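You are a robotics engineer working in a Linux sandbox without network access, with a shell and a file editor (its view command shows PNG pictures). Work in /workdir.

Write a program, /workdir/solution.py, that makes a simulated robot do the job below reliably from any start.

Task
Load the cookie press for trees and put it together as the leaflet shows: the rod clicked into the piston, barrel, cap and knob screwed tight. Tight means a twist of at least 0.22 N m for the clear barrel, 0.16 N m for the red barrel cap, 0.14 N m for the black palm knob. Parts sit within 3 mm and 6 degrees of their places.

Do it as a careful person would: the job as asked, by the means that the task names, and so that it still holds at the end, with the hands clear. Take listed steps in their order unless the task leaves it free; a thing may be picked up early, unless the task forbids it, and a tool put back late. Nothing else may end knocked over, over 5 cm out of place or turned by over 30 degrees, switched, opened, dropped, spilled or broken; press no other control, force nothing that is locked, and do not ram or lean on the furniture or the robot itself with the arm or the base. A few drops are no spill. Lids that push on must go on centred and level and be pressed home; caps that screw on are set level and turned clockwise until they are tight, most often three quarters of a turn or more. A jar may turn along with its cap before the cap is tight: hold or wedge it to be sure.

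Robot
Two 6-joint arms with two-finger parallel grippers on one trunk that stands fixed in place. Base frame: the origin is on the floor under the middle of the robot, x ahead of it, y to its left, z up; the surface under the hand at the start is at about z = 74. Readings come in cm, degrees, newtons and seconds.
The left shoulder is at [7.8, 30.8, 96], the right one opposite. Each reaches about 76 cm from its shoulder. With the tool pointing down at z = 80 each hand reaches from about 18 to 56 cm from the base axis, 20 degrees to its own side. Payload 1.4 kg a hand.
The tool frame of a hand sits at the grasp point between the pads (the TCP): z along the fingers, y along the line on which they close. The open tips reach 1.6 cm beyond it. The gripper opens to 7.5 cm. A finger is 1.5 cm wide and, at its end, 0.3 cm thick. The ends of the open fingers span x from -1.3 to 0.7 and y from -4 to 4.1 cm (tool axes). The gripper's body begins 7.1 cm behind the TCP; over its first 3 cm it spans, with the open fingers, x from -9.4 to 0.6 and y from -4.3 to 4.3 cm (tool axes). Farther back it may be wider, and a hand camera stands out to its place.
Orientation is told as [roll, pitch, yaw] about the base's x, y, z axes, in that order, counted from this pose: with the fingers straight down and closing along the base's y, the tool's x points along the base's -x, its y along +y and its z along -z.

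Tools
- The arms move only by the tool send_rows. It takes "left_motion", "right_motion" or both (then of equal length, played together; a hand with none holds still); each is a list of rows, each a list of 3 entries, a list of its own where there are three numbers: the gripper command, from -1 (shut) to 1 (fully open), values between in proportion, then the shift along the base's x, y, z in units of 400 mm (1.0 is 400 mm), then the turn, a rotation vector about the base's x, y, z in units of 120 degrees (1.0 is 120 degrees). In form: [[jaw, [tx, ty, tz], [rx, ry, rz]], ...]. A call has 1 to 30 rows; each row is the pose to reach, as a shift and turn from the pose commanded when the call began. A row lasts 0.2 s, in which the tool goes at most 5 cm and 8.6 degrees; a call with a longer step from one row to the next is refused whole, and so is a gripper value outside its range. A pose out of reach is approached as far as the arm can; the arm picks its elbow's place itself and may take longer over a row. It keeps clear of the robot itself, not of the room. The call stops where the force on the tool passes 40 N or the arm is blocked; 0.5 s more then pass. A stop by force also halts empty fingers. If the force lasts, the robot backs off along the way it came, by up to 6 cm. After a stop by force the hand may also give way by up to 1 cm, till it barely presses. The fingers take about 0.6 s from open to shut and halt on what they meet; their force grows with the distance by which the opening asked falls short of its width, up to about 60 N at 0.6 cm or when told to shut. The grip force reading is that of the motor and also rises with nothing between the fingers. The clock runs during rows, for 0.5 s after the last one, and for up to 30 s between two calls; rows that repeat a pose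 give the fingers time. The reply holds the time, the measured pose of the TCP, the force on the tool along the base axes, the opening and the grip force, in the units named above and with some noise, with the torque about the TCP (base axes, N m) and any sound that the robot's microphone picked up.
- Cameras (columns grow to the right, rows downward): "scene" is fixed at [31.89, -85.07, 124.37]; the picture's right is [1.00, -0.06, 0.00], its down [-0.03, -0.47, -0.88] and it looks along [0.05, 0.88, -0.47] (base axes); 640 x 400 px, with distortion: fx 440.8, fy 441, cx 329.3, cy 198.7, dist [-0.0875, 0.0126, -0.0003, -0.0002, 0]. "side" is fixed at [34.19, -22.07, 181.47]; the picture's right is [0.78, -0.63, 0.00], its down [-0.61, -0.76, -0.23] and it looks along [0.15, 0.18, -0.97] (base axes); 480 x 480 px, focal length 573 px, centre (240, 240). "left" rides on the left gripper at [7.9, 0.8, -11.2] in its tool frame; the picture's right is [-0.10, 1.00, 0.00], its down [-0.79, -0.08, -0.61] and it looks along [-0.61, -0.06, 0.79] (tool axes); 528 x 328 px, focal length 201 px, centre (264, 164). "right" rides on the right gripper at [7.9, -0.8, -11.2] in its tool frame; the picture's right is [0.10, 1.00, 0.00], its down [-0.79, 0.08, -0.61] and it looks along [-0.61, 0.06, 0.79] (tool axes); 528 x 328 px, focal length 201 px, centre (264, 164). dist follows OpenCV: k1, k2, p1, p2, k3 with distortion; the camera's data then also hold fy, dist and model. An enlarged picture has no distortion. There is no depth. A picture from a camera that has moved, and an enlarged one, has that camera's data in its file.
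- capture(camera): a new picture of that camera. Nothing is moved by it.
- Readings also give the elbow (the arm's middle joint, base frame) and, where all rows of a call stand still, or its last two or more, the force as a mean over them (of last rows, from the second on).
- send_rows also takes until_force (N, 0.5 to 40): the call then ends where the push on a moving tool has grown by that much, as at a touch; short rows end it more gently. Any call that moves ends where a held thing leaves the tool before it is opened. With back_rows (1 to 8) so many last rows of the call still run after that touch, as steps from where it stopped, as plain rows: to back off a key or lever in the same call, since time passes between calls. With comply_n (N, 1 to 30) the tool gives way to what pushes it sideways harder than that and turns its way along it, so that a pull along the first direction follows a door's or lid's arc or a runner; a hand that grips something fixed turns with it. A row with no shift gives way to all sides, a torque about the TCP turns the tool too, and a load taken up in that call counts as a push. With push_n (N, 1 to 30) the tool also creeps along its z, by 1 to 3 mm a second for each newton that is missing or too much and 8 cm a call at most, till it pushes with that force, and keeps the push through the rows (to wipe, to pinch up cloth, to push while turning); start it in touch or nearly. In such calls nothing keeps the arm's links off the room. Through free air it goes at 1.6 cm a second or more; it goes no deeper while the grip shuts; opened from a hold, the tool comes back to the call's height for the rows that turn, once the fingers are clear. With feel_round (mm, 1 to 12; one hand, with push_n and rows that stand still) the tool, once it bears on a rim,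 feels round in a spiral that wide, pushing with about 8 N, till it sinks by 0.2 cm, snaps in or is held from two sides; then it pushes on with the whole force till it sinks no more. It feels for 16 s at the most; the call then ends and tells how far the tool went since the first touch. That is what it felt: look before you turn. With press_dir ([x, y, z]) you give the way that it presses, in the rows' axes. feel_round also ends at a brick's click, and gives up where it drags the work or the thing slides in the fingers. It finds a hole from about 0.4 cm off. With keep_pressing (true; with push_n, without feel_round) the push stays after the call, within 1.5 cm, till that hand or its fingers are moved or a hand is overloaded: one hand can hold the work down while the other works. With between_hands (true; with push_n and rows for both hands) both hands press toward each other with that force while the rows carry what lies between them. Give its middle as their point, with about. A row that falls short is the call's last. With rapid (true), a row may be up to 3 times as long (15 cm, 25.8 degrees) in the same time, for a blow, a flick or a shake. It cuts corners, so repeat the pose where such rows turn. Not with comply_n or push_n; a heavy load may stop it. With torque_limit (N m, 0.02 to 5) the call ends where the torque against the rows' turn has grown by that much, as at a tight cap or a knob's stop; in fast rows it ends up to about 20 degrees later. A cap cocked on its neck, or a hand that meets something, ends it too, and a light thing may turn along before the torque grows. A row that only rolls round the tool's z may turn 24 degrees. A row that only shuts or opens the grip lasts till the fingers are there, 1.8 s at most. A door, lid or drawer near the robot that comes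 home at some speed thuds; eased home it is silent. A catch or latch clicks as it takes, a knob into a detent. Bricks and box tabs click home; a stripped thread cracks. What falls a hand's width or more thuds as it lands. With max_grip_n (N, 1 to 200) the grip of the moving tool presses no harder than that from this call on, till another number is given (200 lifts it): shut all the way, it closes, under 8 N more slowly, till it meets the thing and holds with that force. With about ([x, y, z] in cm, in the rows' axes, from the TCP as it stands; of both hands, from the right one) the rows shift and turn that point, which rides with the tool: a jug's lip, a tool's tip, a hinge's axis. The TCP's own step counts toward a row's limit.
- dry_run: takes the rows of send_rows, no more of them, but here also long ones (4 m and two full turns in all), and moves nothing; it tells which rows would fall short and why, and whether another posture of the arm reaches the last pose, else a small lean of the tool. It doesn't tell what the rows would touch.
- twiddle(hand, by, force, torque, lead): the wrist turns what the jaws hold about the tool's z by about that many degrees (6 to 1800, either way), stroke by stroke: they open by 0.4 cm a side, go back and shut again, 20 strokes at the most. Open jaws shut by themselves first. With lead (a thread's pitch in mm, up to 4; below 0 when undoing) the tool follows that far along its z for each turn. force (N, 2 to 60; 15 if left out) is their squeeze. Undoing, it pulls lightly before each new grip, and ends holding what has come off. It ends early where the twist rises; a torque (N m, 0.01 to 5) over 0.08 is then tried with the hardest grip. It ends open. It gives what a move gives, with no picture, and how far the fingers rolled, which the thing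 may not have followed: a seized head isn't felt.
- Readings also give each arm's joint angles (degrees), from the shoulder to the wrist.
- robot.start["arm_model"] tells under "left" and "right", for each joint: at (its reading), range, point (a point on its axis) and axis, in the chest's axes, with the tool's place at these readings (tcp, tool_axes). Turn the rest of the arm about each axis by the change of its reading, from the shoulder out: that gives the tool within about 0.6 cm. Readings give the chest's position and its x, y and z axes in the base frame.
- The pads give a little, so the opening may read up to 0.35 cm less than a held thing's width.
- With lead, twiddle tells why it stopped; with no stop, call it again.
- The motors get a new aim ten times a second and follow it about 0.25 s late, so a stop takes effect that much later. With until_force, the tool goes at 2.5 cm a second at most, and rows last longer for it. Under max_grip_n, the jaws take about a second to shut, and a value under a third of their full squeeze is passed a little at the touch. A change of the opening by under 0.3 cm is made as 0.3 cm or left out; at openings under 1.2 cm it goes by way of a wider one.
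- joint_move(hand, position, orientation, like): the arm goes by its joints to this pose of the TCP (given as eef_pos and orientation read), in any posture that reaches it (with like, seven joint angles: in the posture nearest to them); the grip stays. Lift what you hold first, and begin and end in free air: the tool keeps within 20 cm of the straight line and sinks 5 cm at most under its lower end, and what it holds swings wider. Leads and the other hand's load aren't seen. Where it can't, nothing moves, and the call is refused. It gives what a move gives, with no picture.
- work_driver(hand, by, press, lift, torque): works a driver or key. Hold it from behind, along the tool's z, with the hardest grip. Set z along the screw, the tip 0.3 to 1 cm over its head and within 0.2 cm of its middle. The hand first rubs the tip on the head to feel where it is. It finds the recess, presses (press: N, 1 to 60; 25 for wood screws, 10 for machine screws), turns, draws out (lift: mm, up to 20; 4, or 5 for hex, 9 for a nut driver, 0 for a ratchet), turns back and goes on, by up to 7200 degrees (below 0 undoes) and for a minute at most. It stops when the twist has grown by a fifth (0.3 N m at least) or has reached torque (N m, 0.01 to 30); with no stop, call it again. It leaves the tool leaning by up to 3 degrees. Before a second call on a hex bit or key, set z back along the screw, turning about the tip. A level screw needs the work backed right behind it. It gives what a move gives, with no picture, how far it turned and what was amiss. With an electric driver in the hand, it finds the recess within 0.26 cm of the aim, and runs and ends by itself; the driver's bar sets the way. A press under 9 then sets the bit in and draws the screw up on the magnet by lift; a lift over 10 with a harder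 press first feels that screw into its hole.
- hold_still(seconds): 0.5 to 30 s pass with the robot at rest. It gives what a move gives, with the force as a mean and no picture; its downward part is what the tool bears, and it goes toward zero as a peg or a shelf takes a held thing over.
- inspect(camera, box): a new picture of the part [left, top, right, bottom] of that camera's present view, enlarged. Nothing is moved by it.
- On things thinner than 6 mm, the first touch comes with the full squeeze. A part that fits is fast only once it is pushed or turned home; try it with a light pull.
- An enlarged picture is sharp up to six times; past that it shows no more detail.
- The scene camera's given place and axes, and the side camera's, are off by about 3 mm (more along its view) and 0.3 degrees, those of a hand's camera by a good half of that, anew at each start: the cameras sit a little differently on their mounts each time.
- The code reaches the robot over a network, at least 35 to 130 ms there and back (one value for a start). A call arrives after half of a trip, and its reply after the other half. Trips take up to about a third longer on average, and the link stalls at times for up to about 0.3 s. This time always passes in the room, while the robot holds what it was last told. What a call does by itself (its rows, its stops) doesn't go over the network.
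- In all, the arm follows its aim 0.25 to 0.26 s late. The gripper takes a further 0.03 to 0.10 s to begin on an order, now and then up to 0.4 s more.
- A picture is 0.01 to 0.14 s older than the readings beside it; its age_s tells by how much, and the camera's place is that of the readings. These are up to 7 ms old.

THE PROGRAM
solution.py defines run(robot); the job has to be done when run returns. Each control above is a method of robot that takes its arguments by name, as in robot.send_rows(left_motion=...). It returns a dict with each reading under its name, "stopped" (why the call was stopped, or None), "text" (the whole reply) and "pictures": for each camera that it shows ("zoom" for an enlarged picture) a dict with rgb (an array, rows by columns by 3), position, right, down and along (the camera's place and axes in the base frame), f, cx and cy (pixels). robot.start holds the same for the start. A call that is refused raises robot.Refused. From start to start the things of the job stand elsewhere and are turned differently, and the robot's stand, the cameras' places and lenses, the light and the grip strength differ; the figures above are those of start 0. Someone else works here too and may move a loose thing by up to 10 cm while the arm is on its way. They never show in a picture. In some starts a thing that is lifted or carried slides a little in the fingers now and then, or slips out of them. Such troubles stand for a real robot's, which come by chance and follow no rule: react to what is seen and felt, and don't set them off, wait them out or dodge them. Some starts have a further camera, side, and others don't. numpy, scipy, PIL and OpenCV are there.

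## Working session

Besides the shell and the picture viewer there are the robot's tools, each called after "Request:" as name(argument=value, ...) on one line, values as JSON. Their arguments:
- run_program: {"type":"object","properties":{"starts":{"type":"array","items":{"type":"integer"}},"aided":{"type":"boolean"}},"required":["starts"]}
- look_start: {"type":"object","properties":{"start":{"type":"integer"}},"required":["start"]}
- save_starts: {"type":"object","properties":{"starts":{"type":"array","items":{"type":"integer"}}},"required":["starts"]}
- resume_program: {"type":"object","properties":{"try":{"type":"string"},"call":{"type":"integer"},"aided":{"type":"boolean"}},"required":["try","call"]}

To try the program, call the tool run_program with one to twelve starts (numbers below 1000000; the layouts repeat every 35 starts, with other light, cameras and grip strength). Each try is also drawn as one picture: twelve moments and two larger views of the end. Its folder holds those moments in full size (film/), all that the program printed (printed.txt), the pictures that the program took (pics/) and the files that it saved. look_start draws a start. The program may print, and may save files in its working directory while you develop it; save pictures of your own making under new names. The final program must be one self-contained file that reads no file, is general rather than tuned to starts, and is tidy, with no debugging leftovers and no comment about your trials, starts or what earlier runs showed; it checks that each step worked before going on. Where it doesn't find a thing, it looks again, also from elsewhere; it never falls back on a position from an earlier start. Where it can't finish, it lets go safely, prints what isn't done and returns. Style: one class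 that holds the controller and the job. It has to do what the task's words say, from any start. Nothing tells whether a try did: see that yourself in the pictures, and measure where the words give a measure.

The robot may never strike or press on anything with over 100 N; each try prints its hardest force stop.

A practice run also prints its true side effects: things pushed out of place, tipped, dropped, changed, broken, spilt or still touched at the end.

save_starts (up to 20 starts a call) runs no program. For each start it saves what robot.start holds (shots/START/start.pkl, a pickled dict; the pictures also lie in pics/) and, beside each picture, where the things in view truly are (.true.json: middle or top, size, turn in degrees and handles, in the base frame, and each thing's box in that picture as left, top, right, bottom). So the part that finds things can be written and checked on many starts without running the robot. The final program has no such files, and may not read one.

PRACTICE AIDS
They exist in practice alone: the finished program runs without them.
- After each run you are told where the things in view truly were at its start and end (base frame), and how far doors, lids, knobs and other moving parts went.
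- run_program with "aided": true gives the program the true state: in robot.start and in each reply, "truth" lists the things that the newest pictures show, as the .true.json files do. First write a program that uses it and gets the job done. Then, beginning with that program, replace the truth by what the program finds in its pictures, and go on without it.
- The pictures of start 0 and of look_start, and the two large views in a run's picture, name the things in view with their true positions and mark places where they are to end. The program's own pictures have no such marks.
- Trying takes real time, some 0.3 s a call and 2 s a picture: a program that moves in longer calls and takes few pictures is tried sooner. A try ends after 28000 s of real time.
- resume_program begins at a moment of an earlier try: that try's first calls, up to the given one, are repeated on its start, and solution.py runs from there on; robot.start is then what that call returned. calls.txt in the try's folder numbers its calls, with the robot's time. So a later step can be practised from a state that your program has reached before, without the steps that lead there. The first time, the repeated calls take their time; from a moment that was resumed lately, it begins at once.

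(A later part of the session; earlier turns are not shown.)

Request:
run_program(starts=[2,3,7,8,9,14,16,21], aided=true)

```text
start 2: the program ran to its end; ended at 1125 s after 879 calls; force stops 1, the hardest at 40 N; side effects: none; picture: runs/030_start2/film.png
truly, at the start (base frame, cm): foot ring middle [47.3, -17.6, 75.3], turned -151.0 degrees; green tree disc middle [33.6, 15.4, 76.3], turned -88.0 degrees; dough log middle [56.4, -14.3, 77.8], turned 121.0 degrees; white piston middle [34.2, -23.7, 75.1], turned 160.0 degrees; orange stop collar middle [46.1, -7.4, 75.2], turned 62.0 degrees; clear barrel middle [39.4, 0.6, 76.6], turned -14.0 degrees; steel rod middle [50.0, -27.0, 80.1], turned -90.0 degrees; red barrel cap middle [45.9, -46.8, 75.0], turned 8.0 degrees; black palm knob middle [36.0, -50.5, 75.4], turned 64.0 degrees; yellow star disc middle [34.0, 24.5, 76.3], turned -90.0 degrees; white coaster middle [49.0, 20.0, 74.3], turned -90.0 degrees; pink heart disc middle [34.0, 7.5, 76.3], turned -90.0 degrees
truly, at the end (base frame, cm): foot ring middle [27.3, -11.7, 75.3], turned 86.0 degrees; green tree disc middle [27.3, -11.6, 75.3], turned 132.0 degrees; dough log middle [27.5, -11.8, 79.3], turned 123.0 degrees; white piston middle [27.4, -11.7, 84.2], turned 148.0 degrees; orange stop collar middle [27.3, -11.7, 87.6], turned 73.0 degrees; clear barrel middle [27.3, -11.7, 80.5], turned -148.0 degrees; steel rod middle [27.4, -11.7, 89.4], turned -101.0 degrees; red barrel cap middle [27.3, -11.7, 85.4], turned -144.0 degrees; black palm knob middle [27.4, -11.7, 95.2], turned 117.0 degrees; yellow star disc middle [34.0, 24.5, 76.3], turned -90.0 degrees; white coaster middle [49.0, 20.0, 74.3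], turned -90.0 degrees; pink heart disc middle [34.0, 7.5, 76.3], turned -90.0 degrees
Trouble with 'screw the barrel tight': the barrel is the wrong way up
Trouble with 'screw the barrel tight': the barrel slipped out of the right hand
The cookie press is ready.

start 3: the program ran to its end; ended at 831 s after 717 calls; force stops 1, the hardest at 56 N; side effects: cp head is still touched; picture: runs/030_start3/film.png
truly, at the start (base frame, cm): foot ring middle [60.2, -13.3, 75.3], turned 75.0 degrees; green tree disc middle [39.3, 40.4, 76.3], turned -88.0 degrees; dough log middle [44.6, 35.1, 76.6], turned 61.0 degrees; white piston middle [51.7, 13.9, 75.1], turned -17.0 degrees; orange stop collar middle [50.3, -13.9, 75.2], turned -33.0 degrees; clear barrel middle [30.8, 39.7, 76.6], turned -46.0 degrees; steel rod middle [55.0, -2.0, 80.1], turned -90.0 degrees; red barrel cap middle [46.5, -35.0, 75.0], turned -44.0 degrees; black palm knob middle [39.8, 10.2, 75.4], turned 120.0 degrees; yellow star disc middle [39.0, 49.5, 76.3], turned -90.0 degrees; pink heart disc middle [34.3, 30.1, 74.7], turned -107.0 degrees; white coaster middle [53.5, 37.9, 74.3], turned -84.0 degrees
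truly, at the end (base frame, cm): foot ring middle [24.7, 0.1, 75.4], turned -31.0 degrees; green tree disc middle [24.7, 0.1, 75.5], turned 33.0 degrees; dough log middle [22.1, 0.1, 78.4], turned 24.0 degrees; white piston middle [19.2, 0.1, 82.4], turned -98.0 degrees; orange stop collar middle [50.3, -13.9, 75.2], turned -33.0 degrees; clear barrel middle [21.5, 0.1, 79.5], turned 49.0 degrees; steel rod middle [16.1, 0.1, 86.5], turned -110.0 degrees; red barrel cap middle [18.6, 0.1, 83.4], turned 136.0 degrees; black palm knob middle [39.8, 10.2, 75.4], turned 120.0 degrees; pink heart disc middle [34.3, 30.1, 74.7], turned -107.0 degrees; yellow star disc middle [39.0, 49.5, 76.3], turned -90.0 degrees; white coaster middle [53.5, 37.9, 74.3], turned -84.0 degrees
Trouble with 'screw the barrel tight': the barrel is the wrong way up
Trouble with 'screw the cap tight': the right hand can't turn round the cap
Trouble with 'screw the cap tight': the cap does not get tight
Trouble with 'screw the cap tight': the cap is not where it was
/workdir/press.py:196: RuntimeWarning: invalid value encountered in cast
  row = np.clip((points[..., 2] / 0.02 + 1.5).astype(int), 0, shape.cells.shape[0] - 1)
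/workdir/press.py:197: RuntimeWarning: invalid value encountered in cast
  column = (np.hypot(points[..., 0], points[..., 1]) / 0.02 + 0.5).astype(int)
CRASH e] * rays[near, None])
  File "/workdir/press.py", line 198, in within
    return shape.cells[row, np.minimum(column, shape.cells.shape[1] - 1)]
           ~~~~~~~~~~~^^^^^^^^^^^^^^^^^^^^^^^^^^^^^^^^^^^^^^^^^^^^^^^^^^^
IndexError: index -9223372036854775808 is out of bounds for axis 1 with size 108

start 7: the program ran to its end; ended at 174 s after 145 calls; force stops 0; side effects: none; picture: runs/030_start7/film.png
truly, at the start (base frame, cm): foot ring middle [32.4, -3.1, 75.3], turned -176.0 degrees; green tree disc middle [39.4, 35.6, 76.3], turned -88.0 degrees; dough log middle [66.4, 17.6, 77.8], turned 92.0 degrees; white piston middle [55.9, 14.6, 75.1], turned 139.0 degrees; orange stop collar middle [45.7, -11.2, 75.2], turned -46.0 degrees; clear barrel middle [35.3, 9.3, 76.6], turned 90.0 degrees; steel rod middle [55.0, -7.0, 80.1], turned -90.0 degrees; red barrel cap middle [53.8, 0.1, 75.0], turned 90.0 degrees; black palm knob middle [46.9, -27.9, 75.4], turned 167.0 degrees; yellow star disc middle [39.0, 44.5, 76.3], turned -90.0 degrees; pink heart disc middle [39.0, 27.5, 76.3], turned -90.0 degrees; white coaster middle [54.0, 40.0, 74.3], turned -90.0 degrees
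truly, at the end (base frame, cm): foot ring middle [31.1, -5.2, 75.3], turned 174.0 degrees; green tree disc middle [31.1, -5.2, 75.3], turned -158.0 degrees; dough log middle [66.4, 17.6, 77.8], turned 92.0 degrees; white piston middle [55.9, 14.6, 75.1], turned 139.0 degrees; orange stop collar middle [45.7, -11.2, 75.2], turned -46.0 degrees; clear barrel middle [32.4, 9.0, 76.5], turned -180.0 degrees; steel rod middle [55.0, -7.0, 80.1], turned -90.0 degrees; red barrel cap middle [53.8, 0.1, 75.0], turned 90.0 degrees; black palm knob middle [46.9, -27.9, 75.4], turned 167.0 degrees; yellow star disc middle [39.0, 44.5, 76.3], turned -90.0 degrees; pink heart disc middle [39.0, 27.5, 76.3], turned -90.0 degrees; white coaster middle [54.0, 40.0, 74.3], turned -90.0 degrees
Trouble with 'screw the barrel tight': the barrel is the wrong way up
Trouble with 'screw the barrel tight': no hand can take the barrel
Trouble with 'screw the barrel tight': no hand can take the barrel
Trouble with 'screw the barrel tight': no hand can take the barrel
Trouble with 'screw the barrel tight': no hand can take the barrel
Trouble with 'screw the barrel tight': no hand can take the barrel
Trouble with 'screw the barrel tight': no hand can take the barrel
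Trouble with 'screw the barrel tight': no hand can take the barrel
Not done: screw the barrel tight; load the dough; put the piston in; click the rod into the piston; screw the cap tight; slide the collar on; screw the knob tight

start 8: the program ran to its end; ended at 910 s after 688 calls; force stops 1, the hardest at 40 N; side effects: none; picture: runs/030_start8/film.png
truly, at the start (base frame, cm): foot ring middle [56.2, -2.9, 75.3], turned 136.0 degrees; green tree disc middle [33.6, 20.5, 76.3], turned -91.0 degrees; dough log middle [42.6, 2.9, 77.8], turned 46.0 degrees; white piston middle [30.8, -6.4, 75.1], turned -166.0 degrees; orange stop collar middle [24.9, -9.8, 75.2], turned -95.0 degrees; clear barrel middle [52.6, 10.0, 76.6], turned 148.0 degrees; steel rod middle [50.0, -22.0, 80.1], turned -90.0 degrees; red barrel cap middle [43.6, -6.8, 75.0], turned -3.0 degrees; black palm knob middle [38.3, -14.7, 75.4], turned 167.0 degrees; pink heart disc middle [34.0, 12.5, 76.3], turned -90.0 degrees; yellow star disc middle [34.0, 29.5, 76.3], turned -90.0 degrees; white coaster middle [49.0, 25.0, 74.3], turned -90.0 degrees
truly, at the end (base frame, cm): foot ring middle [26.5, 3.8, 75.3], turned 115.0 degrees; green tree disc middle [26.5, 3.9, 75.3], turned -161.0 degrees; dough log middle [26.4, 3.9, 79.3], turned 0.0 degrees; white piston middle [26.5, 3.8, 84.2], turned 141.0 degrees; orange stop collar middle [26.5, 3.8, 87.6], turned -84.0 degrees; clear barrel middle [26.5, 3.8, 80.5], turned -161.0 degrees; steel rod middle [26.5, 3.8, 89.4], turned -89.0 degrees; red barrel cap middle [26.5, 3.8, 85.4], turned -52.0 degrees; black palm knob middle [26.5, 3.8, 95.2], turned -173.0 degrees; yellow star disc middle [34.0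, 29.5, 76.3], turned -90.0 degrees; pink heart disc middle [34.0, 12.5, 76.3], turned -90.0 degrees; white coaster middle [49.0, 25.0, 74.3], turned -90.0 degrees
The cookie press is ready.

start 9: the program ran to its end; ended at 699 s after 546 calls; force stops 0; side effects: none; picture: runs/030_start9/film.png
truly, at the start (base frame, cm): foot ring middle [35.1, 4.6, 75.3], turned -171.0 degrees; green tree disc middle [44.0, 21.0, 76.3], turned -90.0 degrees; dough log middle [70.0, 20.9, 77.8], turned -11.0 degrees; white piston middle [38.4, -10.1, 75.1], turned 49.0 degrees; orange stop collar middle [52.3, -22.9, 75.2], turned 105.0 degrees; clear barrel middle [56.0, -4.7, 76.6], turned -80.0 degrees; steel rod middle [60.0, -22.0, 80.1], turned -90.0 degrees; red barrel cap middle [60.2, -35.8, 75.0], turned -54.0 degrees; black palm knob middle [42.9, -52.1, 75.4], turned 81.0 degrees; pink heart disc middle [44.0, 12.5, 76.3], turned -90.0 degrees; yellow star disc middle [44.0, 29.5, 76.3], turned -90.0 degrees; white coaster middle [59.0, 25.0, 74.3], turned -90.0 degrees
truly, at the end (base frame, cm): foot ring middle [19.9, -4.2, 7.6], turned 12.0 degrees; green tree disc middle [19.8, -4.1, 7.5], turned -167.0 degrees; dough log middle [18.9, -0.3, 7.4], turned -168.0 degrees; white piston middle [17.9, 4.6, 7.6], turned 15.0 degrees; orange stop collar middle [52.3, -22.9, 75.2], turned 105.0 degrees; clear barrel middle [18.7, 0.9, 7.6], turned 10.0 degrees; steel rod middle [16.8, 9.7, 7.2], turned -170.0 degrees; red barrel cap middle [17.7, 5.7, 7.5], turned 14.0 degrees; black palm knob middle [42.9, -52.1, 75.4], turned 81.0 degrees; pink heart disc middle [44.0, 12.5, 76.3], turned -90.0 degrees; yellow star disc middle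 [44.0, 29.5, 76.3], turned -90.0 degrees
Trouble with 'screw the cap tight': the cap is not where it was
/workdir/press.py:431: RuntimeWarning: Mean of empty slice.
  return Record(points=points[seen], tangents=tangents[seen], share=seen.mean(), tint=shape.tint,
  ret = ret.dtype.type(ret / rcount)
/workdir/press.py:481: RuntimeWarning: Mean of empty slice.
  spread = np.sqrt((motion ** 2).sum((1, 2)).mean())
CRASH 3))
                ~~~~~~~~~~~~~~~~^^^^^^^^^^^^^^^^^^^^^^^^^^^^
cv2.error: OpenCV(4.12.0) /io/opencv/modules/imgproc/src/smooth.dispatch.cpp:293: error: (-215:Assertion failed) ksize.width > 0 && ksize.width % 2 == 1 && ksize.height > 0 && ksize.height % 2 == 1 in function 'createGaussianKernels'

start 14: the program ran to its end; ended at 882 s after 646 calls; force stops 0; side effects: none; picture: runs/030_start14/film.png
truly, at the start (base frame, cm): foot ring middle [39.3, -13.5, 75.3], turned 17.0 degrees; green tree disc middle [39.5, 20.9, 76.3], turned -91.0 degrees; dough log middle [62.4, 27.4, 76.1], turned -73.0 degrees; white piston middle [37.9, -35.5, 75.1], turned -35.0 degrees; orange stop collar middle [49.2, -24.4, 75.2], turned 64.0 degrees; clear barrel middle [51.4, -3.4, 76.6], turned 164.0 degrees; steel rod middle [55.0, -22.0, 80.1], turned -90.0 degrees; red barrel cap middle [58.6, -38.3, 75.0], turned 90.0 degrees; black palm knob middle [59.5, -30.6, 75.4], turned 55.0 degrees; pink heart disc middle [39.0, 12.5, 76.3], turned -90.0 degrees; yellow star disc middle [39.0, 29.5, 76.3], turned -90.0 degrees; white coaster middle [51.8, 24.8, 74.3], turned -61.0 degrees
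truly, at the end (base frame, cm): foot ring middle [30.1, -3.8, 75.3], turned -15.0 degrees; green tree disc middle [30.1, -3.8, 75.3], turned 177.0 degrees; dough log middle [30.1, -3.8, 79.3], turned -141.0 degrees; white piston middle [30.1, -3.8, 84.2], turned -27.0 degrees; orange stop collar middle [30.1, -3.8, 87.6], turned 97.0 degrees; clear barrel middle [30.1, -3.8, 80.5], turned -3.0 degrees; steel rod middle [30.1, -3.8, 89.4], turned -107.0 degrees; red barrel cap middle [30.1, -3.8, 85.4], turned 117.0 degrees; black palm knob middle [30.1, -3.8, 95.2], turned 81.0 degrees; yellow star disc middle [39.0, 29.5, 76.3], turned -90.0 degrees; pink heart disc middle [39.0, 12.5, 76.3], turned -90.0 degrees; white coaster middle [51.8, 24.8, 74.3], turned -61.0 degrees
The cookie press is ready.

start 16: the program ran to its end; ended at 741 s after 585 calls; force stops 1, the hardest at 40 N; side effects: cp barrel on the floor; picture: runs/030_start16/film.png
truly, at the start (base frame, cm): foot ring middle [51.0, 14.8, 75.3], turned 49.0 degrees; green tree disc middle [34.0, 21.0, 76.3], turned -90.0 degrees; dough log middle [42.1, 9.9, 77.8], turned -158.0 degrees; white piston middle [39.8, -28.4, 75.1], turned -42.0 degrees; orange stop collar middle [32.1, -46.3, 75.2], turned -155.0 degrees; clear barrel middle [36.1, -5.9, 76.6], turned -68.0 degrees; steel rod middle [50.0, -22.0, 80.1], turned -90.0 degrees; red barrel cap middle [46.7, -11.0, 75.0], turned 43.0 degrees; black palm knob middle [34.6, -18.1, 75.4], turned -128.0 degrees; pink heart disc middle [34.0, 12.5, 76.3], turned -90.0 degrees; yellow star disc middle [34.0, 29.5, 76.3], turned -90.0 degrees; white coaster middle [49.0, 25.0, 74.3], turned -90.0 degrees; leaflet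 middle [67.8, 8.6, 87.3], turned -92.0 degrees
truly, at the end (base frame, cm): foot ring middle [24.8, -0.6, 75.3], turned -61.0 degrees; green tree disc middle [24.9, -0.5, 75.3], turned -132.0 degrees; dough log middle [42.1, 9.9, 77.8], turned -158.0 degrees; white piston middle [39.8, -28.4, 75.1], turned -42.0 degrees; orange stop collar middle [32.1, -46.3, 75.2], turned -155.0 degrees; clear barrel middle [6.8, 86.5, 5.0], turned 82.0 degrees; steel rod middle [50.0, -22.0, 80.1], turned -90.0 degrees; red barrel cap middle [46.7, -11.0, 75.0], turned 43.0 degrees; black palm knob middle [34.6, -18.1, 75.4], turned -128.0 degrees; yellow star disc middle [34.0, 29.5, 76.3], turned -90.0 degrees; pink heart disc middle [34.0, 12.5, 76.3], turned -90.0 degrees; white coaster middle [49.0, 25.0, 74.3], turned -90.0 degrees
Trouble with 'screw the barrel tight': the barrel is the wrong way up
Trouble with 'screw the barrel tight': the ring is not where it was
Trouble with 'screw the barrel tight': the barrel slipped out of the left hand
Trouble with 'screw the barrel tight': the barrel is nowhere to be seen
Trouble with 'screw the barrel tight': the barrel is nowhere to be seen
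Trouble with 'screw the barrel tight': the barrel is nowhere to be seen
Trouble with 'screw the barrel tight': the barrel is nowhere to be seen
Trouble with 'screw the barrel tight': the barrel is nowhere to be seen
Not done: screw the barrel tight; load the dough; put the piston in; click the rod into the piston; screw the cap tight; slide the collar on; screw the knob tight

start 21: the program ran to its end; ended at 659 s after 489 calls; force stops 0; side effects: none; picture: runs/030_start21/film.png
truly, at the start (base frame, cm): foot ring middle [34.8, -23.4, 75.3], turned -135.0 degrees; green tree disc middle [63.5, 22.3, 76.3], turned -136.0 degrees; dough log middle [68.2, 2.0, 77.8], turned -30.0 degrees; white piston middle [32.8, -3.2, 75.1], turned 156.0 degrees; orange stop collar middle [40.9, 8.7, 75.2], turned 6.0 degrees; clear barrel middle [54.4, 24.9, 76.6], turned -97.0 degrees; steel rod middle [44.6, -19.1, 80.1], turned -135.0 degrees; red barrel cap middle [54.6, 6.8, 75.0], turned -54.0 degrees; black palm knob middle [51.2, -22.7, 75.4], turned 42.0 degrees; leaflet middle [66.3, -33.2, 87.3], turned -139.0 degrees; pink heart disc middle [57.6, 16.6, 76.3], turned -135.0 degrees
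truly, at the end (base frame, cm): foot ring middle [26.1, -15.6, 75.3], turned -57.0 degrees; green tree disc middle [26.5, -15.9, 76.1], turned 171.0 degrees; dough log middle [68.2, 2.0, 77.8], turned -30.0 degrees; white piston middle [32.8, -3.2, 75.1], turned 156.0 degrees; orange stop collar middle [40.9, 8.7, 75.2], turned 6.0 degrees; clear barrel middle [54.4, 24.9, 76.6], turned -97.0 degrees; steel rod middle [44.6, -19.1, 80.1], turned -135.0 degrees; red barrel cap middle [54.6, 6.8, 75.0], turned -54.0 degrees; black palm knob middle [51.2, -22.7, 75.4], turned 42.0 degrees
Trouble with 'lay the tree disc into the ring': the disc does not sit in its place
Trouble with 'lay the tree disc into the ring': the disc is nowhere to be seen
Trouble with 'lay the tree disc into the ring': the disc is nowhere to be seen
Trouble with 'lay the tree disc into the ring': the disc is nowhere to be seen
Trouble with 'lay the tree disc into the ring': the disc is nowhere to be seen
Trouble with 'lay the tree disc into the ring': the disc is nowhere to be seen
Trouble with 'lay the tree disc into the ring': the disc is nowhere to be seen
Trouble with 'lay the tree disc into the ring': the disc is nowhere to be seen
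Not done: lay the tree disc into the ring; screw the barrel tight; load the dough; put the piston in; click the rod into the piston; screw the cap tight; slide the collar on; screw the knob tight
```

```bash
cd /workdir && ./ev 030 "" 200 12
```

```text
== 030_start14
FORGET holder scan
STALE right [-2.26 -2.13 -3.04] [0.6 2.6 2.3]
ENDS h 2.04 barrel c[31.26 -3.22 81.07] tilt 0.6 true [30.9, -3.3, 81.1] tilt 1 yaw 61.0
ENDS h 2.06 barrel c[31.3  -3.09 81.1 ] tilt 0.4 true [30.9, -3.2, 81.1] tilt 0 yaw 61.0
ENDS h 1.95 barrel c[31.32 -3.1  80.99] tilt 0.3 true [30.8, -3.3, 81.0] tilt 0 yaw -179.0
STALE right [-3.4  -3.66 -3.89] [ 1.2  0.8 13.2]
STALE right [-4.55 -5.01 -5.18] [ 0.  -0.1 18.4]
END t882 calls 646
== 030_start16
FORGET knob scan
STALE right [-0.94 -1.43 -2.16] [ 0.2 -0.8  3.7]
STALE right [-1.1  -1.62 -2.45] [ 1.  -0.4  5.2]
STALE right [-1.24 -1.93 -2.75] [0.2 0.7 5.2]
STALE right [-1.22 -1.83 -2.73] [0.8 0.9 3. ]
STALE right [-0.73 -1.3  -1.77] [1.1 1.  2.6]
SHORT []
ENDS h 1.49 barrel c[26.72  2.92 80.58] tilt 0.6 true [27.1, 3.1, 80.5] tilt 179 yaw -112.0
TROUBLE the barrel is the wrong way up | mind_ends:1748 < mind_ends:106 < set_on_thread:1756 < screw_on:1790
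STALE right [1.4  2.18 2.89] [ 2.4  1.8 -1.9]
FORGET ring scan
STALE right [1.59 2.9  3.31] [ 0.  -0.2  1.6]
== 030_start2
ENDS h 1.48 barrel c[28.95 -9.88 80.53] tilt 0.9 true [28.8, -9.8, 80.5] tilt 179 yaw -76.0
TROUBLE the barrel is the wrong way up | mind_ends:1748 < mind_ends:106 < set_on_thread:1756 < screw_on:1790
FORGET barrel mind_load
TROUBLE the barrel slipped out of the right hand | mind_load:1032 < play:1018 < play:112 < follow:1046 < travel:1149 < bring:1427 < insert:1574 < set_on_thread:1751 < screw_on:1790
STALE left [-1.9   3.15 -4.06] [ 1.3 -0.1  7.1]
ENDS h 1.96 barrel c[28.39 -9.97 81.07] tilt 0.6 true [28.2, -9.9, 81.1] tilt 1 yaw -69.0
ENDS h 2.04 barrel c[28.53 -9.99 81.15] tilt 0.2 true [28.3, -10.0, 81.1] tilt 0 yaw -69.0
ENDS h 1.92 barrel c[ 28.44 -10.08  81.04] tilt 0.2 true [28.2, -10.2, 81.0] tilt 0 yaw 52.0
SHORT ['stops so far: 1, the hardest at 40 N', 'stopped in row 1 (right hand): the force on the tool passed its limit at 40 N (the readings are from after the stop); the commanded pose is now the meas
END t1125 calls 879
== 030_start21
SHORT []
STALE left [ 0.04 -0.46  4.1 ] [ 1.2 -0.9 -1.9]
FORGET disc confirm_seat
TROUBLE the disc does not sit in its place | confirm_seat:1607 < drop_in:1600
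SHORT []
STALE left [ 0.23 -0.61  2.78] [ 0.7 -2.6 -2.2]
FORGET ring scan
STALE left [ 0.1  -0.41  2.76] [-1.5  0.4 -2.9]
FORGET ring scan
STALE left [ 0.04 -0.58  2.43] [2.4 0.7 1.8]
STALE left [ 0.26 -0.65  2.83] [ 0.2 -0.4 -0.9]
STALE left [ 0.06 -0.55  2.53] [1.2 1.2 2.3]
== 030_start3
FORGET cap scan
STALE left [-0.81  1.28 -2.07] [ 0.6 -0.4  2.8]
STALE left [-1.35  1.78 -2.97] [ 0.9 -0.1  4.6]
STALE left [-1.41  1.84 -2.96] [-0.8  0.5  4.8]
STALE left [-0.95  1.3  -1.92] [ 1.3 -1.5  2.5]
STALE left [-2.05  2.89 -4.07] [-0.6 -2.1  4.7]
ENDS h 1.60 barrel c[30.89 -2.61 80.47] tilt 0.7 true [31.5, -2.9, 80.5] tilt 180 yaw 127.0
TROUBLE the barrel is the wrong way up | mind_ends:1748 < mind_ends:106 < set_on_thread:1756 < screw_on:1790
FORGET ring scan
STALE left [-1.09  1.41 -2.36] [ 0.7 -1.2  3.7]
STALE left [-1.29  1.69 -2.72] [-0.8 -0.5  3.8]
STALE left [-1.48  2.04 -3.09] [-0.7  0.8  5. ]
== 030_start7
STALE left [-1.97  2.65 -4.21] [-0.2  0.   6.2]
ENDS h 1.58 barrel c[31.75 -5.96 80.62] tilt 0.6 true [31.5, -5.8, 80.5] tilt 179 yaw 128.0
TROUBLE the barrel is the wrong way up | mind_ends:1748 < mind_ends:106 < set_on_thread:1756 < screw_on:1790
FORGET ring scan
TROUBLE no hand can take the barrel | fetch:1501 < fetch:117 < insert:1573 < set_on_thread:1751 < screw_on:1790
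END t174 calls 145
== 030_start8
FORGET leaflet scan
STALE right [-0.92 -1.37 -2.22] [ 0.3 -0.7  2.3]
STALE right [-1.05 -1.66 -2.58] [-0.1 -0.4  5.1]
STALE right [-1.21 -1.9  -2.85] [-0.3  0.   6.2]
STALE right [-1.09 -1.91 -2.85] [0.5 0.5 3.7]
STALE right [-0.97 -1.83 -2.43] [1.  0.8 3.1]
STALE right [-1.71 -3.15 -4.07] [ 0.1 -1.6  7.9]
ENDS h 2.04 barrel c[27.26  3.16 81.14] tilt 0.4 true [27.1, 2.9, 81.1] tilt 1 yaw -99.0
ENDS h 2.14 barrel c[27.36  3.2  81.23] tilt 0.1 true [27.1, 2.9, 81.1] tilt 0 yaw -100.0
ENDS h 2.00 barrel c[27.31  3.2  81.09] tilt 0.1 true [27.1, 2.9, 81.0] tilt 0 yaw 21.0
SHORT ['stops so far: 1, the hardest at 40 N', 'stopped in row 4 (left hand): the force on the tool passed its limit at 40 N (the readings are from after the stop); the commanded pose is now the measu
END t910 calls 688
== 030_start9
STALE right [-2.35 -2.85 -4.22] [1.9 1.  6.6]
ENDS h 2.17 barrel c[34.02  3.38 81.22] tilt 0.7 true [34.3, 3.3, 81.1] tilt 0 yaw -146.0
ENDS h 2.12 barrel c[34.08  3.21 81.16] tilt 0.1 true [34.4, 3.3, 81.1] tilt 1 yaw -147.0
ENDS h 1.97 barrel c[33.97  3.36 81.02] tilt 0.0 true [34.2, 3.5, 81.0] tilt 0 yaw -19.0
STALE right [-3.11 -3.67 -4.9 ] [ 0.6  0.7 13. ]
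STALE right [-4.25 -4.95 -6.48] [ 0.3 -0.7 18.7]
STALE right [-1.36 -2.6  -3.74] [-1.2  0.6  9. ]
STALE right [  1.75  -4.91 -12.27] [2.2 2.4 5. ]
STALE right [  1.39  -4.49 -10.81] [ 2.4  3.  -0.9]
STALE right [ 1.75 -3.41 -9.95] [ 5.1  2.9 -4.2]
STALE right [  1.85  -3.34 -10.12] [ 1.6  0.8 -3.1]
SHORT []
```

View /workdir/runs/030_start9/film.png

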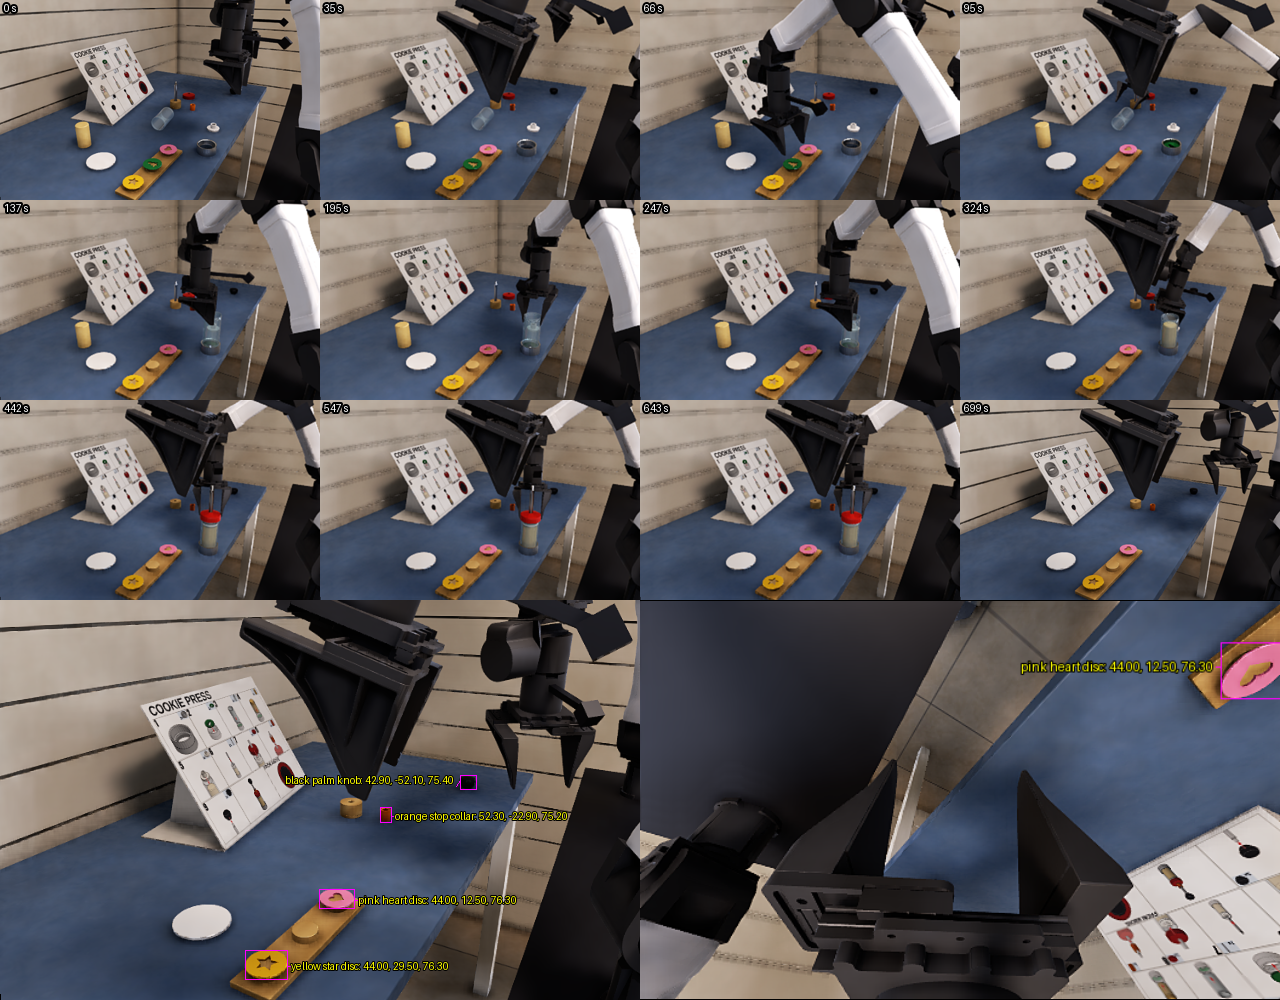

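```bash
cd /workdir && ./lg runs/030_start9 1 200 | awk '/TIGHTEN cap/{f=1} f{print} /TROUBLE/{if(f)exit}' | grep -v "^  @" | head -40; echo; ./lg runs/030_start3 1 200 | awk '/TIGHTEN cap/{f=1} f{print} /TROUBLE/{if(f)exit}' | grep -v "^  @" | head -30
```

```text
TIGHTEN cap
#517 t674 send r n7 j-1.00 d[ 1.34 -2.   -6.53]  p [35.25, 2.63, 86.28] F [1.1, 0.0, 18.9] T [-0.1, 0.24, 0.1] w 5.83 g 50.0  
#518 t676 send r n5 j-1.00 d[ 0.53 -1.35 -3.46]  p [35.19, 2.57, 85.89] F [-1.5, -0.3, 27.5] T [0.14, 0.11, 0.16] w 5.81 g 49.1  
#519 t677 send r n4 j-1.00 d[ 0.12 -0.83 -2.39]  p [35.14, 2.43, 85.07] F [-1.1, 0.6, 33.4] T [0.01, 0.16, -0.02] w 5.81 g 48.4  
#520 t679 send r n5 j-1.00 d[-1.36 -1.68 -0.4 ]  p [33.86, 2.0, 86.05] F [2.2, 2.4, 5.0] T [0.05, 0.17, 0.01] w 5.81 g 48.8  
STALE right [  1.75  -4.91 -12.27] [2.2 2.4 5. ]
#521 t681 send r n6 j-1.00 d[-2.82 -1.87  1.76]  p [31.39, -0.29, 86.34] F [2.4, 3.0, -0.9] T [0.19, 0.01, -0.01] w 5.81 g 48.3  
STALE right [  1.39  -4.49 -10.81] [ 2.4  3.  -0.9]
#522 t683 send r n6 j-1.00 d[-3.4  -1.65  1.91]  p [27.63, -3.02, 87.39] F [5.1, 2.9, -4.2] T [-0.02, 0.0, 0.01] w 5.81 g 48.6  
STALE right [ 1.75 -3.41 -9.95] [ 5.1  2.9 -4.2]
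#523 t685 send r n7 j-1.00 d[-3.85 -0.67  2.68]  p [23.68, -3.77, 90.24] F [1.6, 0.8, -3.1] T [0.01, -0.01, -0.01] w 5.81 g 47.9  
STALE right [  1.85  -3.34 -10.12] [ 1.6  0.8 -3.1]
#524 t687 send r n9 j-1.00 d[-4.12  0.63  3.58]  p [20.55, -4.31, 94.03] F [-1.0, -3.3, -6.1] T [0.12, 0.01, 0.07] w 5.81 g 48.4  {'right hand out of reach, approached as far as the arm can': 'row 7 (
SHORT []
TIGHTENED cap False
REGRIP cap right -68
#525 t688 send r n2 j1.00 d[0. 0. 0.]  p [20.52, -4.23, 94.27] F [0.2, 0.0, -2.8] T [0.0, -0.01, -0.02] w 7.49 g 0.1  {'heard': 'thud'}
FORGET ring check
TROUBLE the cap is not where it was | check:1354 < swivel:1700 < regrip:1706 < regrip:97 < screw_down:1769 < screw_on:1804

TIGHTEN cap
#500 t639 send r n5 j-1.00 d[-1.77  1.04 -4.54]  p [26.19, -1.64, 86.17] F [2.2, 2.0, 18.6] T [-0.11, -0.06, 0.06] w 5.89 g 51.2  
#501 t640 send r n4 j-1.00 d[-1.08  0.47 -2.47]  p [26.16, -1.7, 85.95] F [0.4, -0.2, 28.3] T [-0.12, -0.19, -0.03] w 5.89 g 50.7  
#502 t641 send r n3 j-1.00 d[-0.64  0.11 -1.6 ]  p [26.15, -1.76, 85.89] F [0.1, -0.8, 29.6] T [-0.18, -0.11, 0.06] w 5.89 g 51.2  {'right hand out of reach, approached as far as the arm can': "row 2 
SHORT []
#503 t642 send r n12 j-1.00 d[-1.85  2.12 -8.34]  p [26.12, -1.77, 85.88] F [0.2, 0.7, 28.5] T [-0.27, -0.12, 0.02] w 5.85 g 51.6  {'right hand out of reach, approached as far as the arm can': "row 1 
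SHORT []
#504 t643 send r n12 j-1.00 d[-1.84  2.16 -8.34]  p [26.12, -1.77, 85.88] F [0.8, 0.0, 29.7] T [-0.22, -0.11, 0.01] w 5.85 g 50.9  {'right hand out of reach, approached as far as the arm can': "row 1 
SHORT []
#505 t644 send r n12 j-1.00 d[-1.84  2.16 -8.34]  p [26.12, -1.77, 85.88] F [0.0, 0.4, 29.4] T [-0.22, -0.12, 0.01] w 5.85 g 51.0  {'right hand out of reach, approached as far as the arm can': "row 1 
SHORT []
#506 t644 send r n12 j-1.00 d[-1.84  2.16 -8.34]  p [26.12, -1.77, 85.88] F [0.4, 0.6, 29.4] T [-0.26, -0.1, 0.02] w 5.85 g 50.9  {'right hand out of reach, approached as far as the arm can': "row 1 (
SHORT []
#507 t645 send r n12 j-1.00 d[-1.84  2.16 -8.34]  p [26.12, -1.78, 85.88] F [0.8, 0.7, 29.6] T [-0.23, -0.09, 0.0] w 5.85 g 50.6  {'right hand out of reach, approached as far as the arm can': "row 1 (
SHORT []
#508 t646 send r n12 j-1.00 d[-1.85  2.16 -8.34]  p [26.12, -1.78, 85.87] F [0.7, -0.3, 29.6] T [-0.26, -0.08, -0.02] w 5.85 g 51.0  {'right hand out of reach, approached as far as the arm can': "row 
SHORT []
#509 t647 send r n12 j-1.00 d[-1.85  2.16 -8.34]  p [26.12, -1.78, 85.87] F [0.8, 0.0, 29.6] T [-0.27, -0.1, 0.01] w 5.85 g 51.2  {'right hand out of reach, approached as far as the arm can': "row 1 (
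SHORT []
#510 t648 send r n12 j-1.00 d[-1.85  2.16 -8.34]  p [26.11, -1.86, 85.63] F [0.2, 0.0, 29.9] T [-0.16, -0.19, 0.05] w 5.89 g 51.3  {'right hand out of reach, approached as far as the arm can': "row 2 
SHORT []
#511 t649 send r n12 j-1.00 d[-1.72  2.33 -8.37]  p [26.09, -1.85, 85.57] F [-1.1, 0.7, 30.8] T [-0.19, -0.19, -0.02] w 5.89 g 50.5  {'right hand out of reach, approached as far as the arm can': "row 
SHORT []
TIGHTENED cap False
REGRIP cap right 54
#512 t650 send r n2 j1.00 d[0. 0. 0.]  p [24.02, -1.24, 79.79] F [0.0, -1.1, 6.2] T [0.06, -0.14, 0.02] w 7.45 g 0.1  
STALE right [ 2.07 -0.61  5.78] [ 0.  -1.1  6.2]
#514 t651 send r n4 j1.00 d[ 1.24 -1.42  6.35]  p [24.14, -1.5, 79.97] F [0.1, -0.1, -0.3] T [-0.04, -0.06, 0.0] w 7.49 g 0.0 stopped in row 2 (right hand): the arm was blocked (hand on something outs
SHORT ['stops so far: 1', 'stopped in row 2 (right hand): the arm was blocked (hand on something outside); the commanded pose is now the measured one']
TROUBLE the right hand can't turn round the cap | swivel:1703 < regrip:1706 < regrip:97 < screw_down:1769 < screw_on:1804
```

```bash
cd /workdir && grep -E "^#(502|503|510) " runs/030_start3/log.txt | cut -c130-520; grep -E "^#(524) " runs/030_start9/log.txt | cut -c130-520; sed -n 517,523p runs/030_start9/calls.txt | cut -c1-250; grep -h "out of reach" runs/030_start*/log.txt | sed -e 's/.*as far as the arm can.: //' | sed -e 's/[0-9.]\+/N/g' | sort | uniq -c | cut -c1-260
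```

```text
  {'right hand out of reach, approached as far as the arm can': "row 2 (row 2: the arm would meet the robot's body; short by 1.1 cm and 1.0 degrees)"}
  {'right hand out of reach, approached as far as the arm can': "row 1 (row 1: the arm would meet the robot's body; short by 0.4 cm and 1.0 degrees)"}
  {'right hand out of reach, approached as far as the arm can': "row 2 (row 2: the arm would meet the robot's body; short by 0.9 cm and 1.0 degrees)"}
 {'right hand out of reach, approached as far as the arm can': 'row 7 (row 7: joint 6 at its end (1 is at the shoulder); short by 0.3 cm and 2.0 degrees)'}
517 673.8 s send_rows
518 675.5 s send_rows
519 676.9 s send_rows
520 679.1 s send_rows
521 680.9 s send_rows
522 682.8 s send_rows
523 684.9 s send_rows
     97 "row N (row N: the arm would meet the robot's body; short by N cm and N degrees)"}
      1 'row N (row N: joint N at its end (N is at the shoulder); short by N cm and N degrees)'}
```

```bash
cd /workdir && for s in 2 8 14; do echo == $s; grep -v "^  @" runs/030_start$s/log.txt | awk '/^TIGHTEN (cap|barrel)/{f=1} f{print} /TIGHTENED/{if(f){f=0;getline;getline;print}}' | sed -e 's/ send / /' -e 's/j-1.00 //' | cut -c1-150; done
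```

```text
== 2
TIGHTEN barrel
#287 t368 r n5 d[-1.86 -0.95 -3.17]  p [27.15, -8.96, 84.3] F [0.2, 2.6, 18.2] T [-0.4, 0.09, -0.02] w 5.05 g 53.3  
#288 t369 r n3 d[-1.21 -0.6  -1.54]  p [26.91, -9.09, 83.96] F [-2.1, 0.1, 27.1] T [-0.15, -0.29, -0.01] w 5.05 g 53.3  
#289 t370 r n3 d[-0.75 -0.36 -1.14]  p [26.79, -9.09, 83.68] F [0.7, -0.3, 34.9] T [0.06, -0.04, 0.08] w 5.05 g 52.8  
#290 t372 r n4 d[ 0.64  0.29 -0.29]  p [26.84, -9.16, 83.65] F [0.3, -1.4, 35.9] T [0.06, 0.32, 0.06] w 5.05 g 52.9  
#291 t373 r n4 d[ 0.58  0.06 -0.06]  p [26.91, -9.21, 83.64] F [2.4, 2.2, 36.2] T [-0.24, 0.5, 0.15] w 5.05 g 52.8  
#292 t374 r n4 d[ 0.5  -0.07 -0.04]  p [26.86, -9.37, 83.62] F [-0.2, -1.5, 35.3] T [0.25, 0.36, 0.28] w 5.05 g 52.9  
#293 t376 r n4 d[ 0.43 -0.06 -0.04]  p [26.73, -9.63, 83.61] F [-0.2, -0.8, 34.8] T [0.32, 0.33, 0.25] w 5.05 g 52.7  
#294 t377 r n4 d[ 0.33 -0.2  -0.01]  p [26.57, -9.91, 83.62] F [0.1, 0.0, 34.4] T [0.22, 0.17, 0.39] w 5.05 g 53.1  
TIGHTENED barrel True
#296 t380 r n2 j0.88 d[0. 0. 0.]  p [26.79, -9.68, 84.14] F [-1.4, -0.9, 0.9] T [-0.06, -0.01, -0.01] w 7.05 g 0.0  
TIGHTEN cap
#492 t631 r n5 d[-0.68  1.57 -3.71]  p [26.51, -9.49, 85.9] F [-0.1, -1.2, 16.6] T [-0.06, -0.03, -0.03] w 5.88 g 53.2  
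#493 t632 r n3 d[-0.53  0.8  -1.95]  p [26.48, -9.42, 85.74] F [-0.1, -0.4, 28.3] T [-0.06, -0.02, 0.0] w 5.88 g 53.1  
#494 t634 r n3 d[-0.39  0.43 -1.25]  p [26.29, -9.62, 85.33] F [1.4, 0.4, 33.2] T [-0.24, 0.01, -0.04] w 5.88 g 53.1  
#495 t635 r n4 d[ 1.44  0.3  -0.55]  p [26.5, -9.81, 85.25] F [-0.5, 0.8, 35.7] T [-0.29, -0.1, 0.37] w 5.88 g 52.9  
#496 t636 r n4 d[ 1.2   0.16 -0.32]  p [26.67, -9.85, 85.2] F [-2.3, 1.8, 35.7] T [-0.38, 0.02, 0.46] w 5.88 g 53.4  
#497 t638 r n4 d[ 1.14  0.06 -0.29]  p [26.86, -10.09, 85.17] F [-0.7, 1.2, 35.3] T [-0.14, 0.25, 0.38] w 5.88 g 53.7  
#498 t639 r n4 d[ 1.1  -0.27 -0.24]  p [27.04, -10.37, 85.25] F [2.5, 1.9, 36.7] T [-0.24, 0.5, 0.49] w 5.88 g 52.8  
TIGHTENED cap True
#500 t642 r n2 d[ 0.01 -0.11  0.71]  p [27.06, -10.48, 86.0] F [-1.4, -0.7, 0.5] T [0.06, -0.02, -0.03] w 5.88 g 52.6  
== 8
TIGHTEN barrel
#226 t301 l n5 d[ 0.05  1.6  -3.95]  p [27.04, 3.62, 84.38] F [0.1, -2.2, 19.2] T [0.27, -0.06, -0.03] w 5.0 g 56.3  
#227 t302 l n3 d[-0.04  0.9  -2.01]  p [26.85, 3.76, 84.14] F [-1.0, -0.8, 28.8] T [-0.11, 0.06, 0.04] w 5.0 g 57.1  
#228 t304 l n3 d[-0.18  0.64 -1.35]  p [26.75, 3.85, 83.79] F [-0.3, 0.6, 35.3] T [-0.2, -0.14, 0.02] w 4.99 g 55.9  
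#229 t305 l n4 d[ 0.07 -0.62 -0.34]  p [26.71, 3.84, 83.77] F [-3.9, 1.3, 35.5] T [-0.07, -0.39, 0.22] w 4.99 g 56.2  
#230 t306 l n4 d[-0.05 -0.47 -0.05]  p [26.78, 3.84, 83.74] F [-1.8, 1.5, 37.0] T [-0.06, -0.35, 0.5] w 4.99 g 55.3  
#231 t308 l n4 d[-0.09 -0.33 -0.05]  p [26.92, 3.85, 83.69] F [-2.1, 2.7, 34.4] T [-0.26, -0.26, 0.34] w 4.99 g 56.8  
#232 t309 l n4 d[-0.12 -0.31 -0.07]  p [27.01, 3.89, 83.67] F [1.3, 0.3, 36.0] T [-0.16, 0.21, 0.39] w 4.99 g 56.0  
TIGHTENED barrel True
#234 t312 l n2 j0.88 d[0. 0. 0.]  p [27.21, 3.65, 84.35] F [-0.5, 0.9, 2.1] T [0.02, 0.02, 0.0] w 7.09 g 0.2  
TIGHTEN cap
#445 t570 l n6 d[ 2.2   0.39 -5.09]  p [27.7, 3.65, 86.29] F [1.5, -1.6, 20.5] T [0.34, 0.09, -0.05] w 5.88 g 57.0  
#446 t571 l n4 d[ 1.11  0.3  -2.58]  p [27.74, 3.65, 86.18] F [-1.4, -1.4, 30.5] T [0.03, 0.07, 0.04] w 5.88 g 57.0  
#447 t572 l n3 d[ 0.62  0.25 -1.61]  p [27.53, 3.74, 85.7] F [-0.3, -2.0, 35.2] T [-0.11, 0.23, -0.08] w 5.88 g 57.0  
#448 t574 l n4 d[ 0.01 -1.44 -0.62]  p [27.56, 3.47, 85.23] F [-0.3, 1.8, 33.0] T [0.01, 0.12, 0.23] w 5.87 g 57.4  
#449 t575 l n4 d[ 0.04 -1.14 -0.74]  p [27.52, 3.37, 85.01] F [-0.3, 1.5, 34.3] T [-0.04, 0.13, 0.25] w 5.87 g 56.6  
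#450 t577 l n4 d[-0.2  -1.03 -0.41]  p [27.51, 3.22, 84.95] F [0.8, 1.3, 35.4] T [0.12, 0.14, 0.38] w 5.87 g 56.5  
#451 t578 l n4 d[-0.4  -0.73 -0.13]  p [26.93, 3.63, 85.8] F [-1.6, 1.0, 3.0] T [-0.02, -0.04, 0.07] w 5.87 g 56.6 stopped in row 4 (left hand): the f
SHORT ['stops so far: 1, the hardest at 40 N', 'stopped in row 4 (left hand): the force on the tool passed its limit at 40 N (the readings are from af
TIGHTENED cap True
#454 t582 l n15 j1.00 d[-0.76  1.15  1.22]  p [26.73, 4.28, 86.1] F [1.5, -0.7, -0.5] T [-0.01, 0.02, -0.03] w 7.47 g 0.1  
== 14
TIGHTEN barrel
#207 t276 r n5 d[-1.58 -0.58 -4.22]  p [30.29, -3.25, 84.56] F [-1.6, -2.7, 17.4] T [0.26, -0.14, 0.09] w 4.98 g 52.9  
#208 t277 r n4 d[-0.96 -0.28 -2.23]  p [30.18, -3.42, 84.33] F [1.2, 1.3, 29.5] T [-0.24, 0.25, 0.0] w 4.98 g 52.9  
#209 t278 r n3 d[-0.63 -0.37 -1.47]  p [30.12, -3.49, 83.95] F [-0.7, -1.1, 33.5] T [0.13, 0.01, 0.01] w 4.98 g 52.6  
#210 t280 r n4 d[ 0.76  0.3  -0.43]  p [30.19, -3.54, 83.92] F [0.0, -1.3, 34.7] T [0.2, 0.4, 0.25] w 4.98 g 53.2  
#211 t281 r n4 d[ 0.55  0.05 -0.1 ]  p [30.15, -3.6, 83.93] F [1.5, -0.3, 36.4] T [0.2, 0.51, 0.36] w 4.98 g 52.7  
#212 t283 r n4 d[ 0.42  0.01 -0.04]  p [30.09, -3.71, 83.96] F [-1.5, -1.3, 36.8] T [0.24, 0.0, 0.39] w 4.98 g 52.8  
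#213 t284 r n4 d[ 0.44 -0.04 -0.03]  p [30.01, -3.78, 84.0] F [-1.4, -0.9, 35.9] T [0.32, 0.22, 0.36] w 4.98 g 53.4  
TIGHTENED barrel True
#215 t287 r n2 j0.88 d[0. 0. 0.]  p [30.19, -3.63, 84.7] F [-1.9, -1.5, 1.5] T [0.0, 0.03, 0.0] w 7.08 g 0.1  
TIGHTEN cap
#418 t549 r n6 d[-0.75  1.79 -5.17]  p [29.74, -3.49, 86.22] F [-2.9, -1.7, 16.9] T [0.06, -0.44, 0.03] w 5.85 g 53.3  
#419 t550 r n4 d[-0.43  0.91 -2.72]  p [29.67, -3.49, 86.08] F [-2.7, -1.7, 28.9] T [-0.12, -0.33, 0.0] w 5.85 g 52.7  
#420 t552 r n3 d[-0.39  0.43 -1.68]  p [29.38, -3.6, 85.59] F [-1.5, -2.6, 34.2] T [-0.03, 0.0, -0.09] w 5.85 g 52.9  
#421 t553 r n4 d[ 1.22  0.49 -0.66]  p [29.57, -3.56, 85.58] F [-1.2, -2.0, 34.7] T [0.09, -0.09, 0.36] w 5.85 g 53.3  
#422 t554 r n4 d[ 1.09  0.38 -0.37]  p [29.65, -3.51, 85.58] F [-1.1, -0.4, 36.3] T [-0.1, 0.06, 0.28] w 5.85 g 53.0  
#423 t556 r n4 d[ 1.09  0.27 -0.36]  p [29.86, -3.51, 85.62] F [-0.8, 0.3, 36.3] T [-0.34, 0.27, 0.44] w 5.85 g 52.4  
#424 t557 r n4 d[ 0.94 -0.08 -0.2 ]  p [30.05, -3.57, 85.69] F [-0.5, -0.8, 37.1] T [-0.03, 0.15, 0.47] w 5.85 g 52.6  
TIGHTENED cap True
#426 t561 r n2 j1.00 d[0. 0. 0.]  p [30.06, -3.63, 85.84] F [-0.2, -0.9, 0.1] T [-0.01, -0.02, 0.02] w 7.5 g 0.1  
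```

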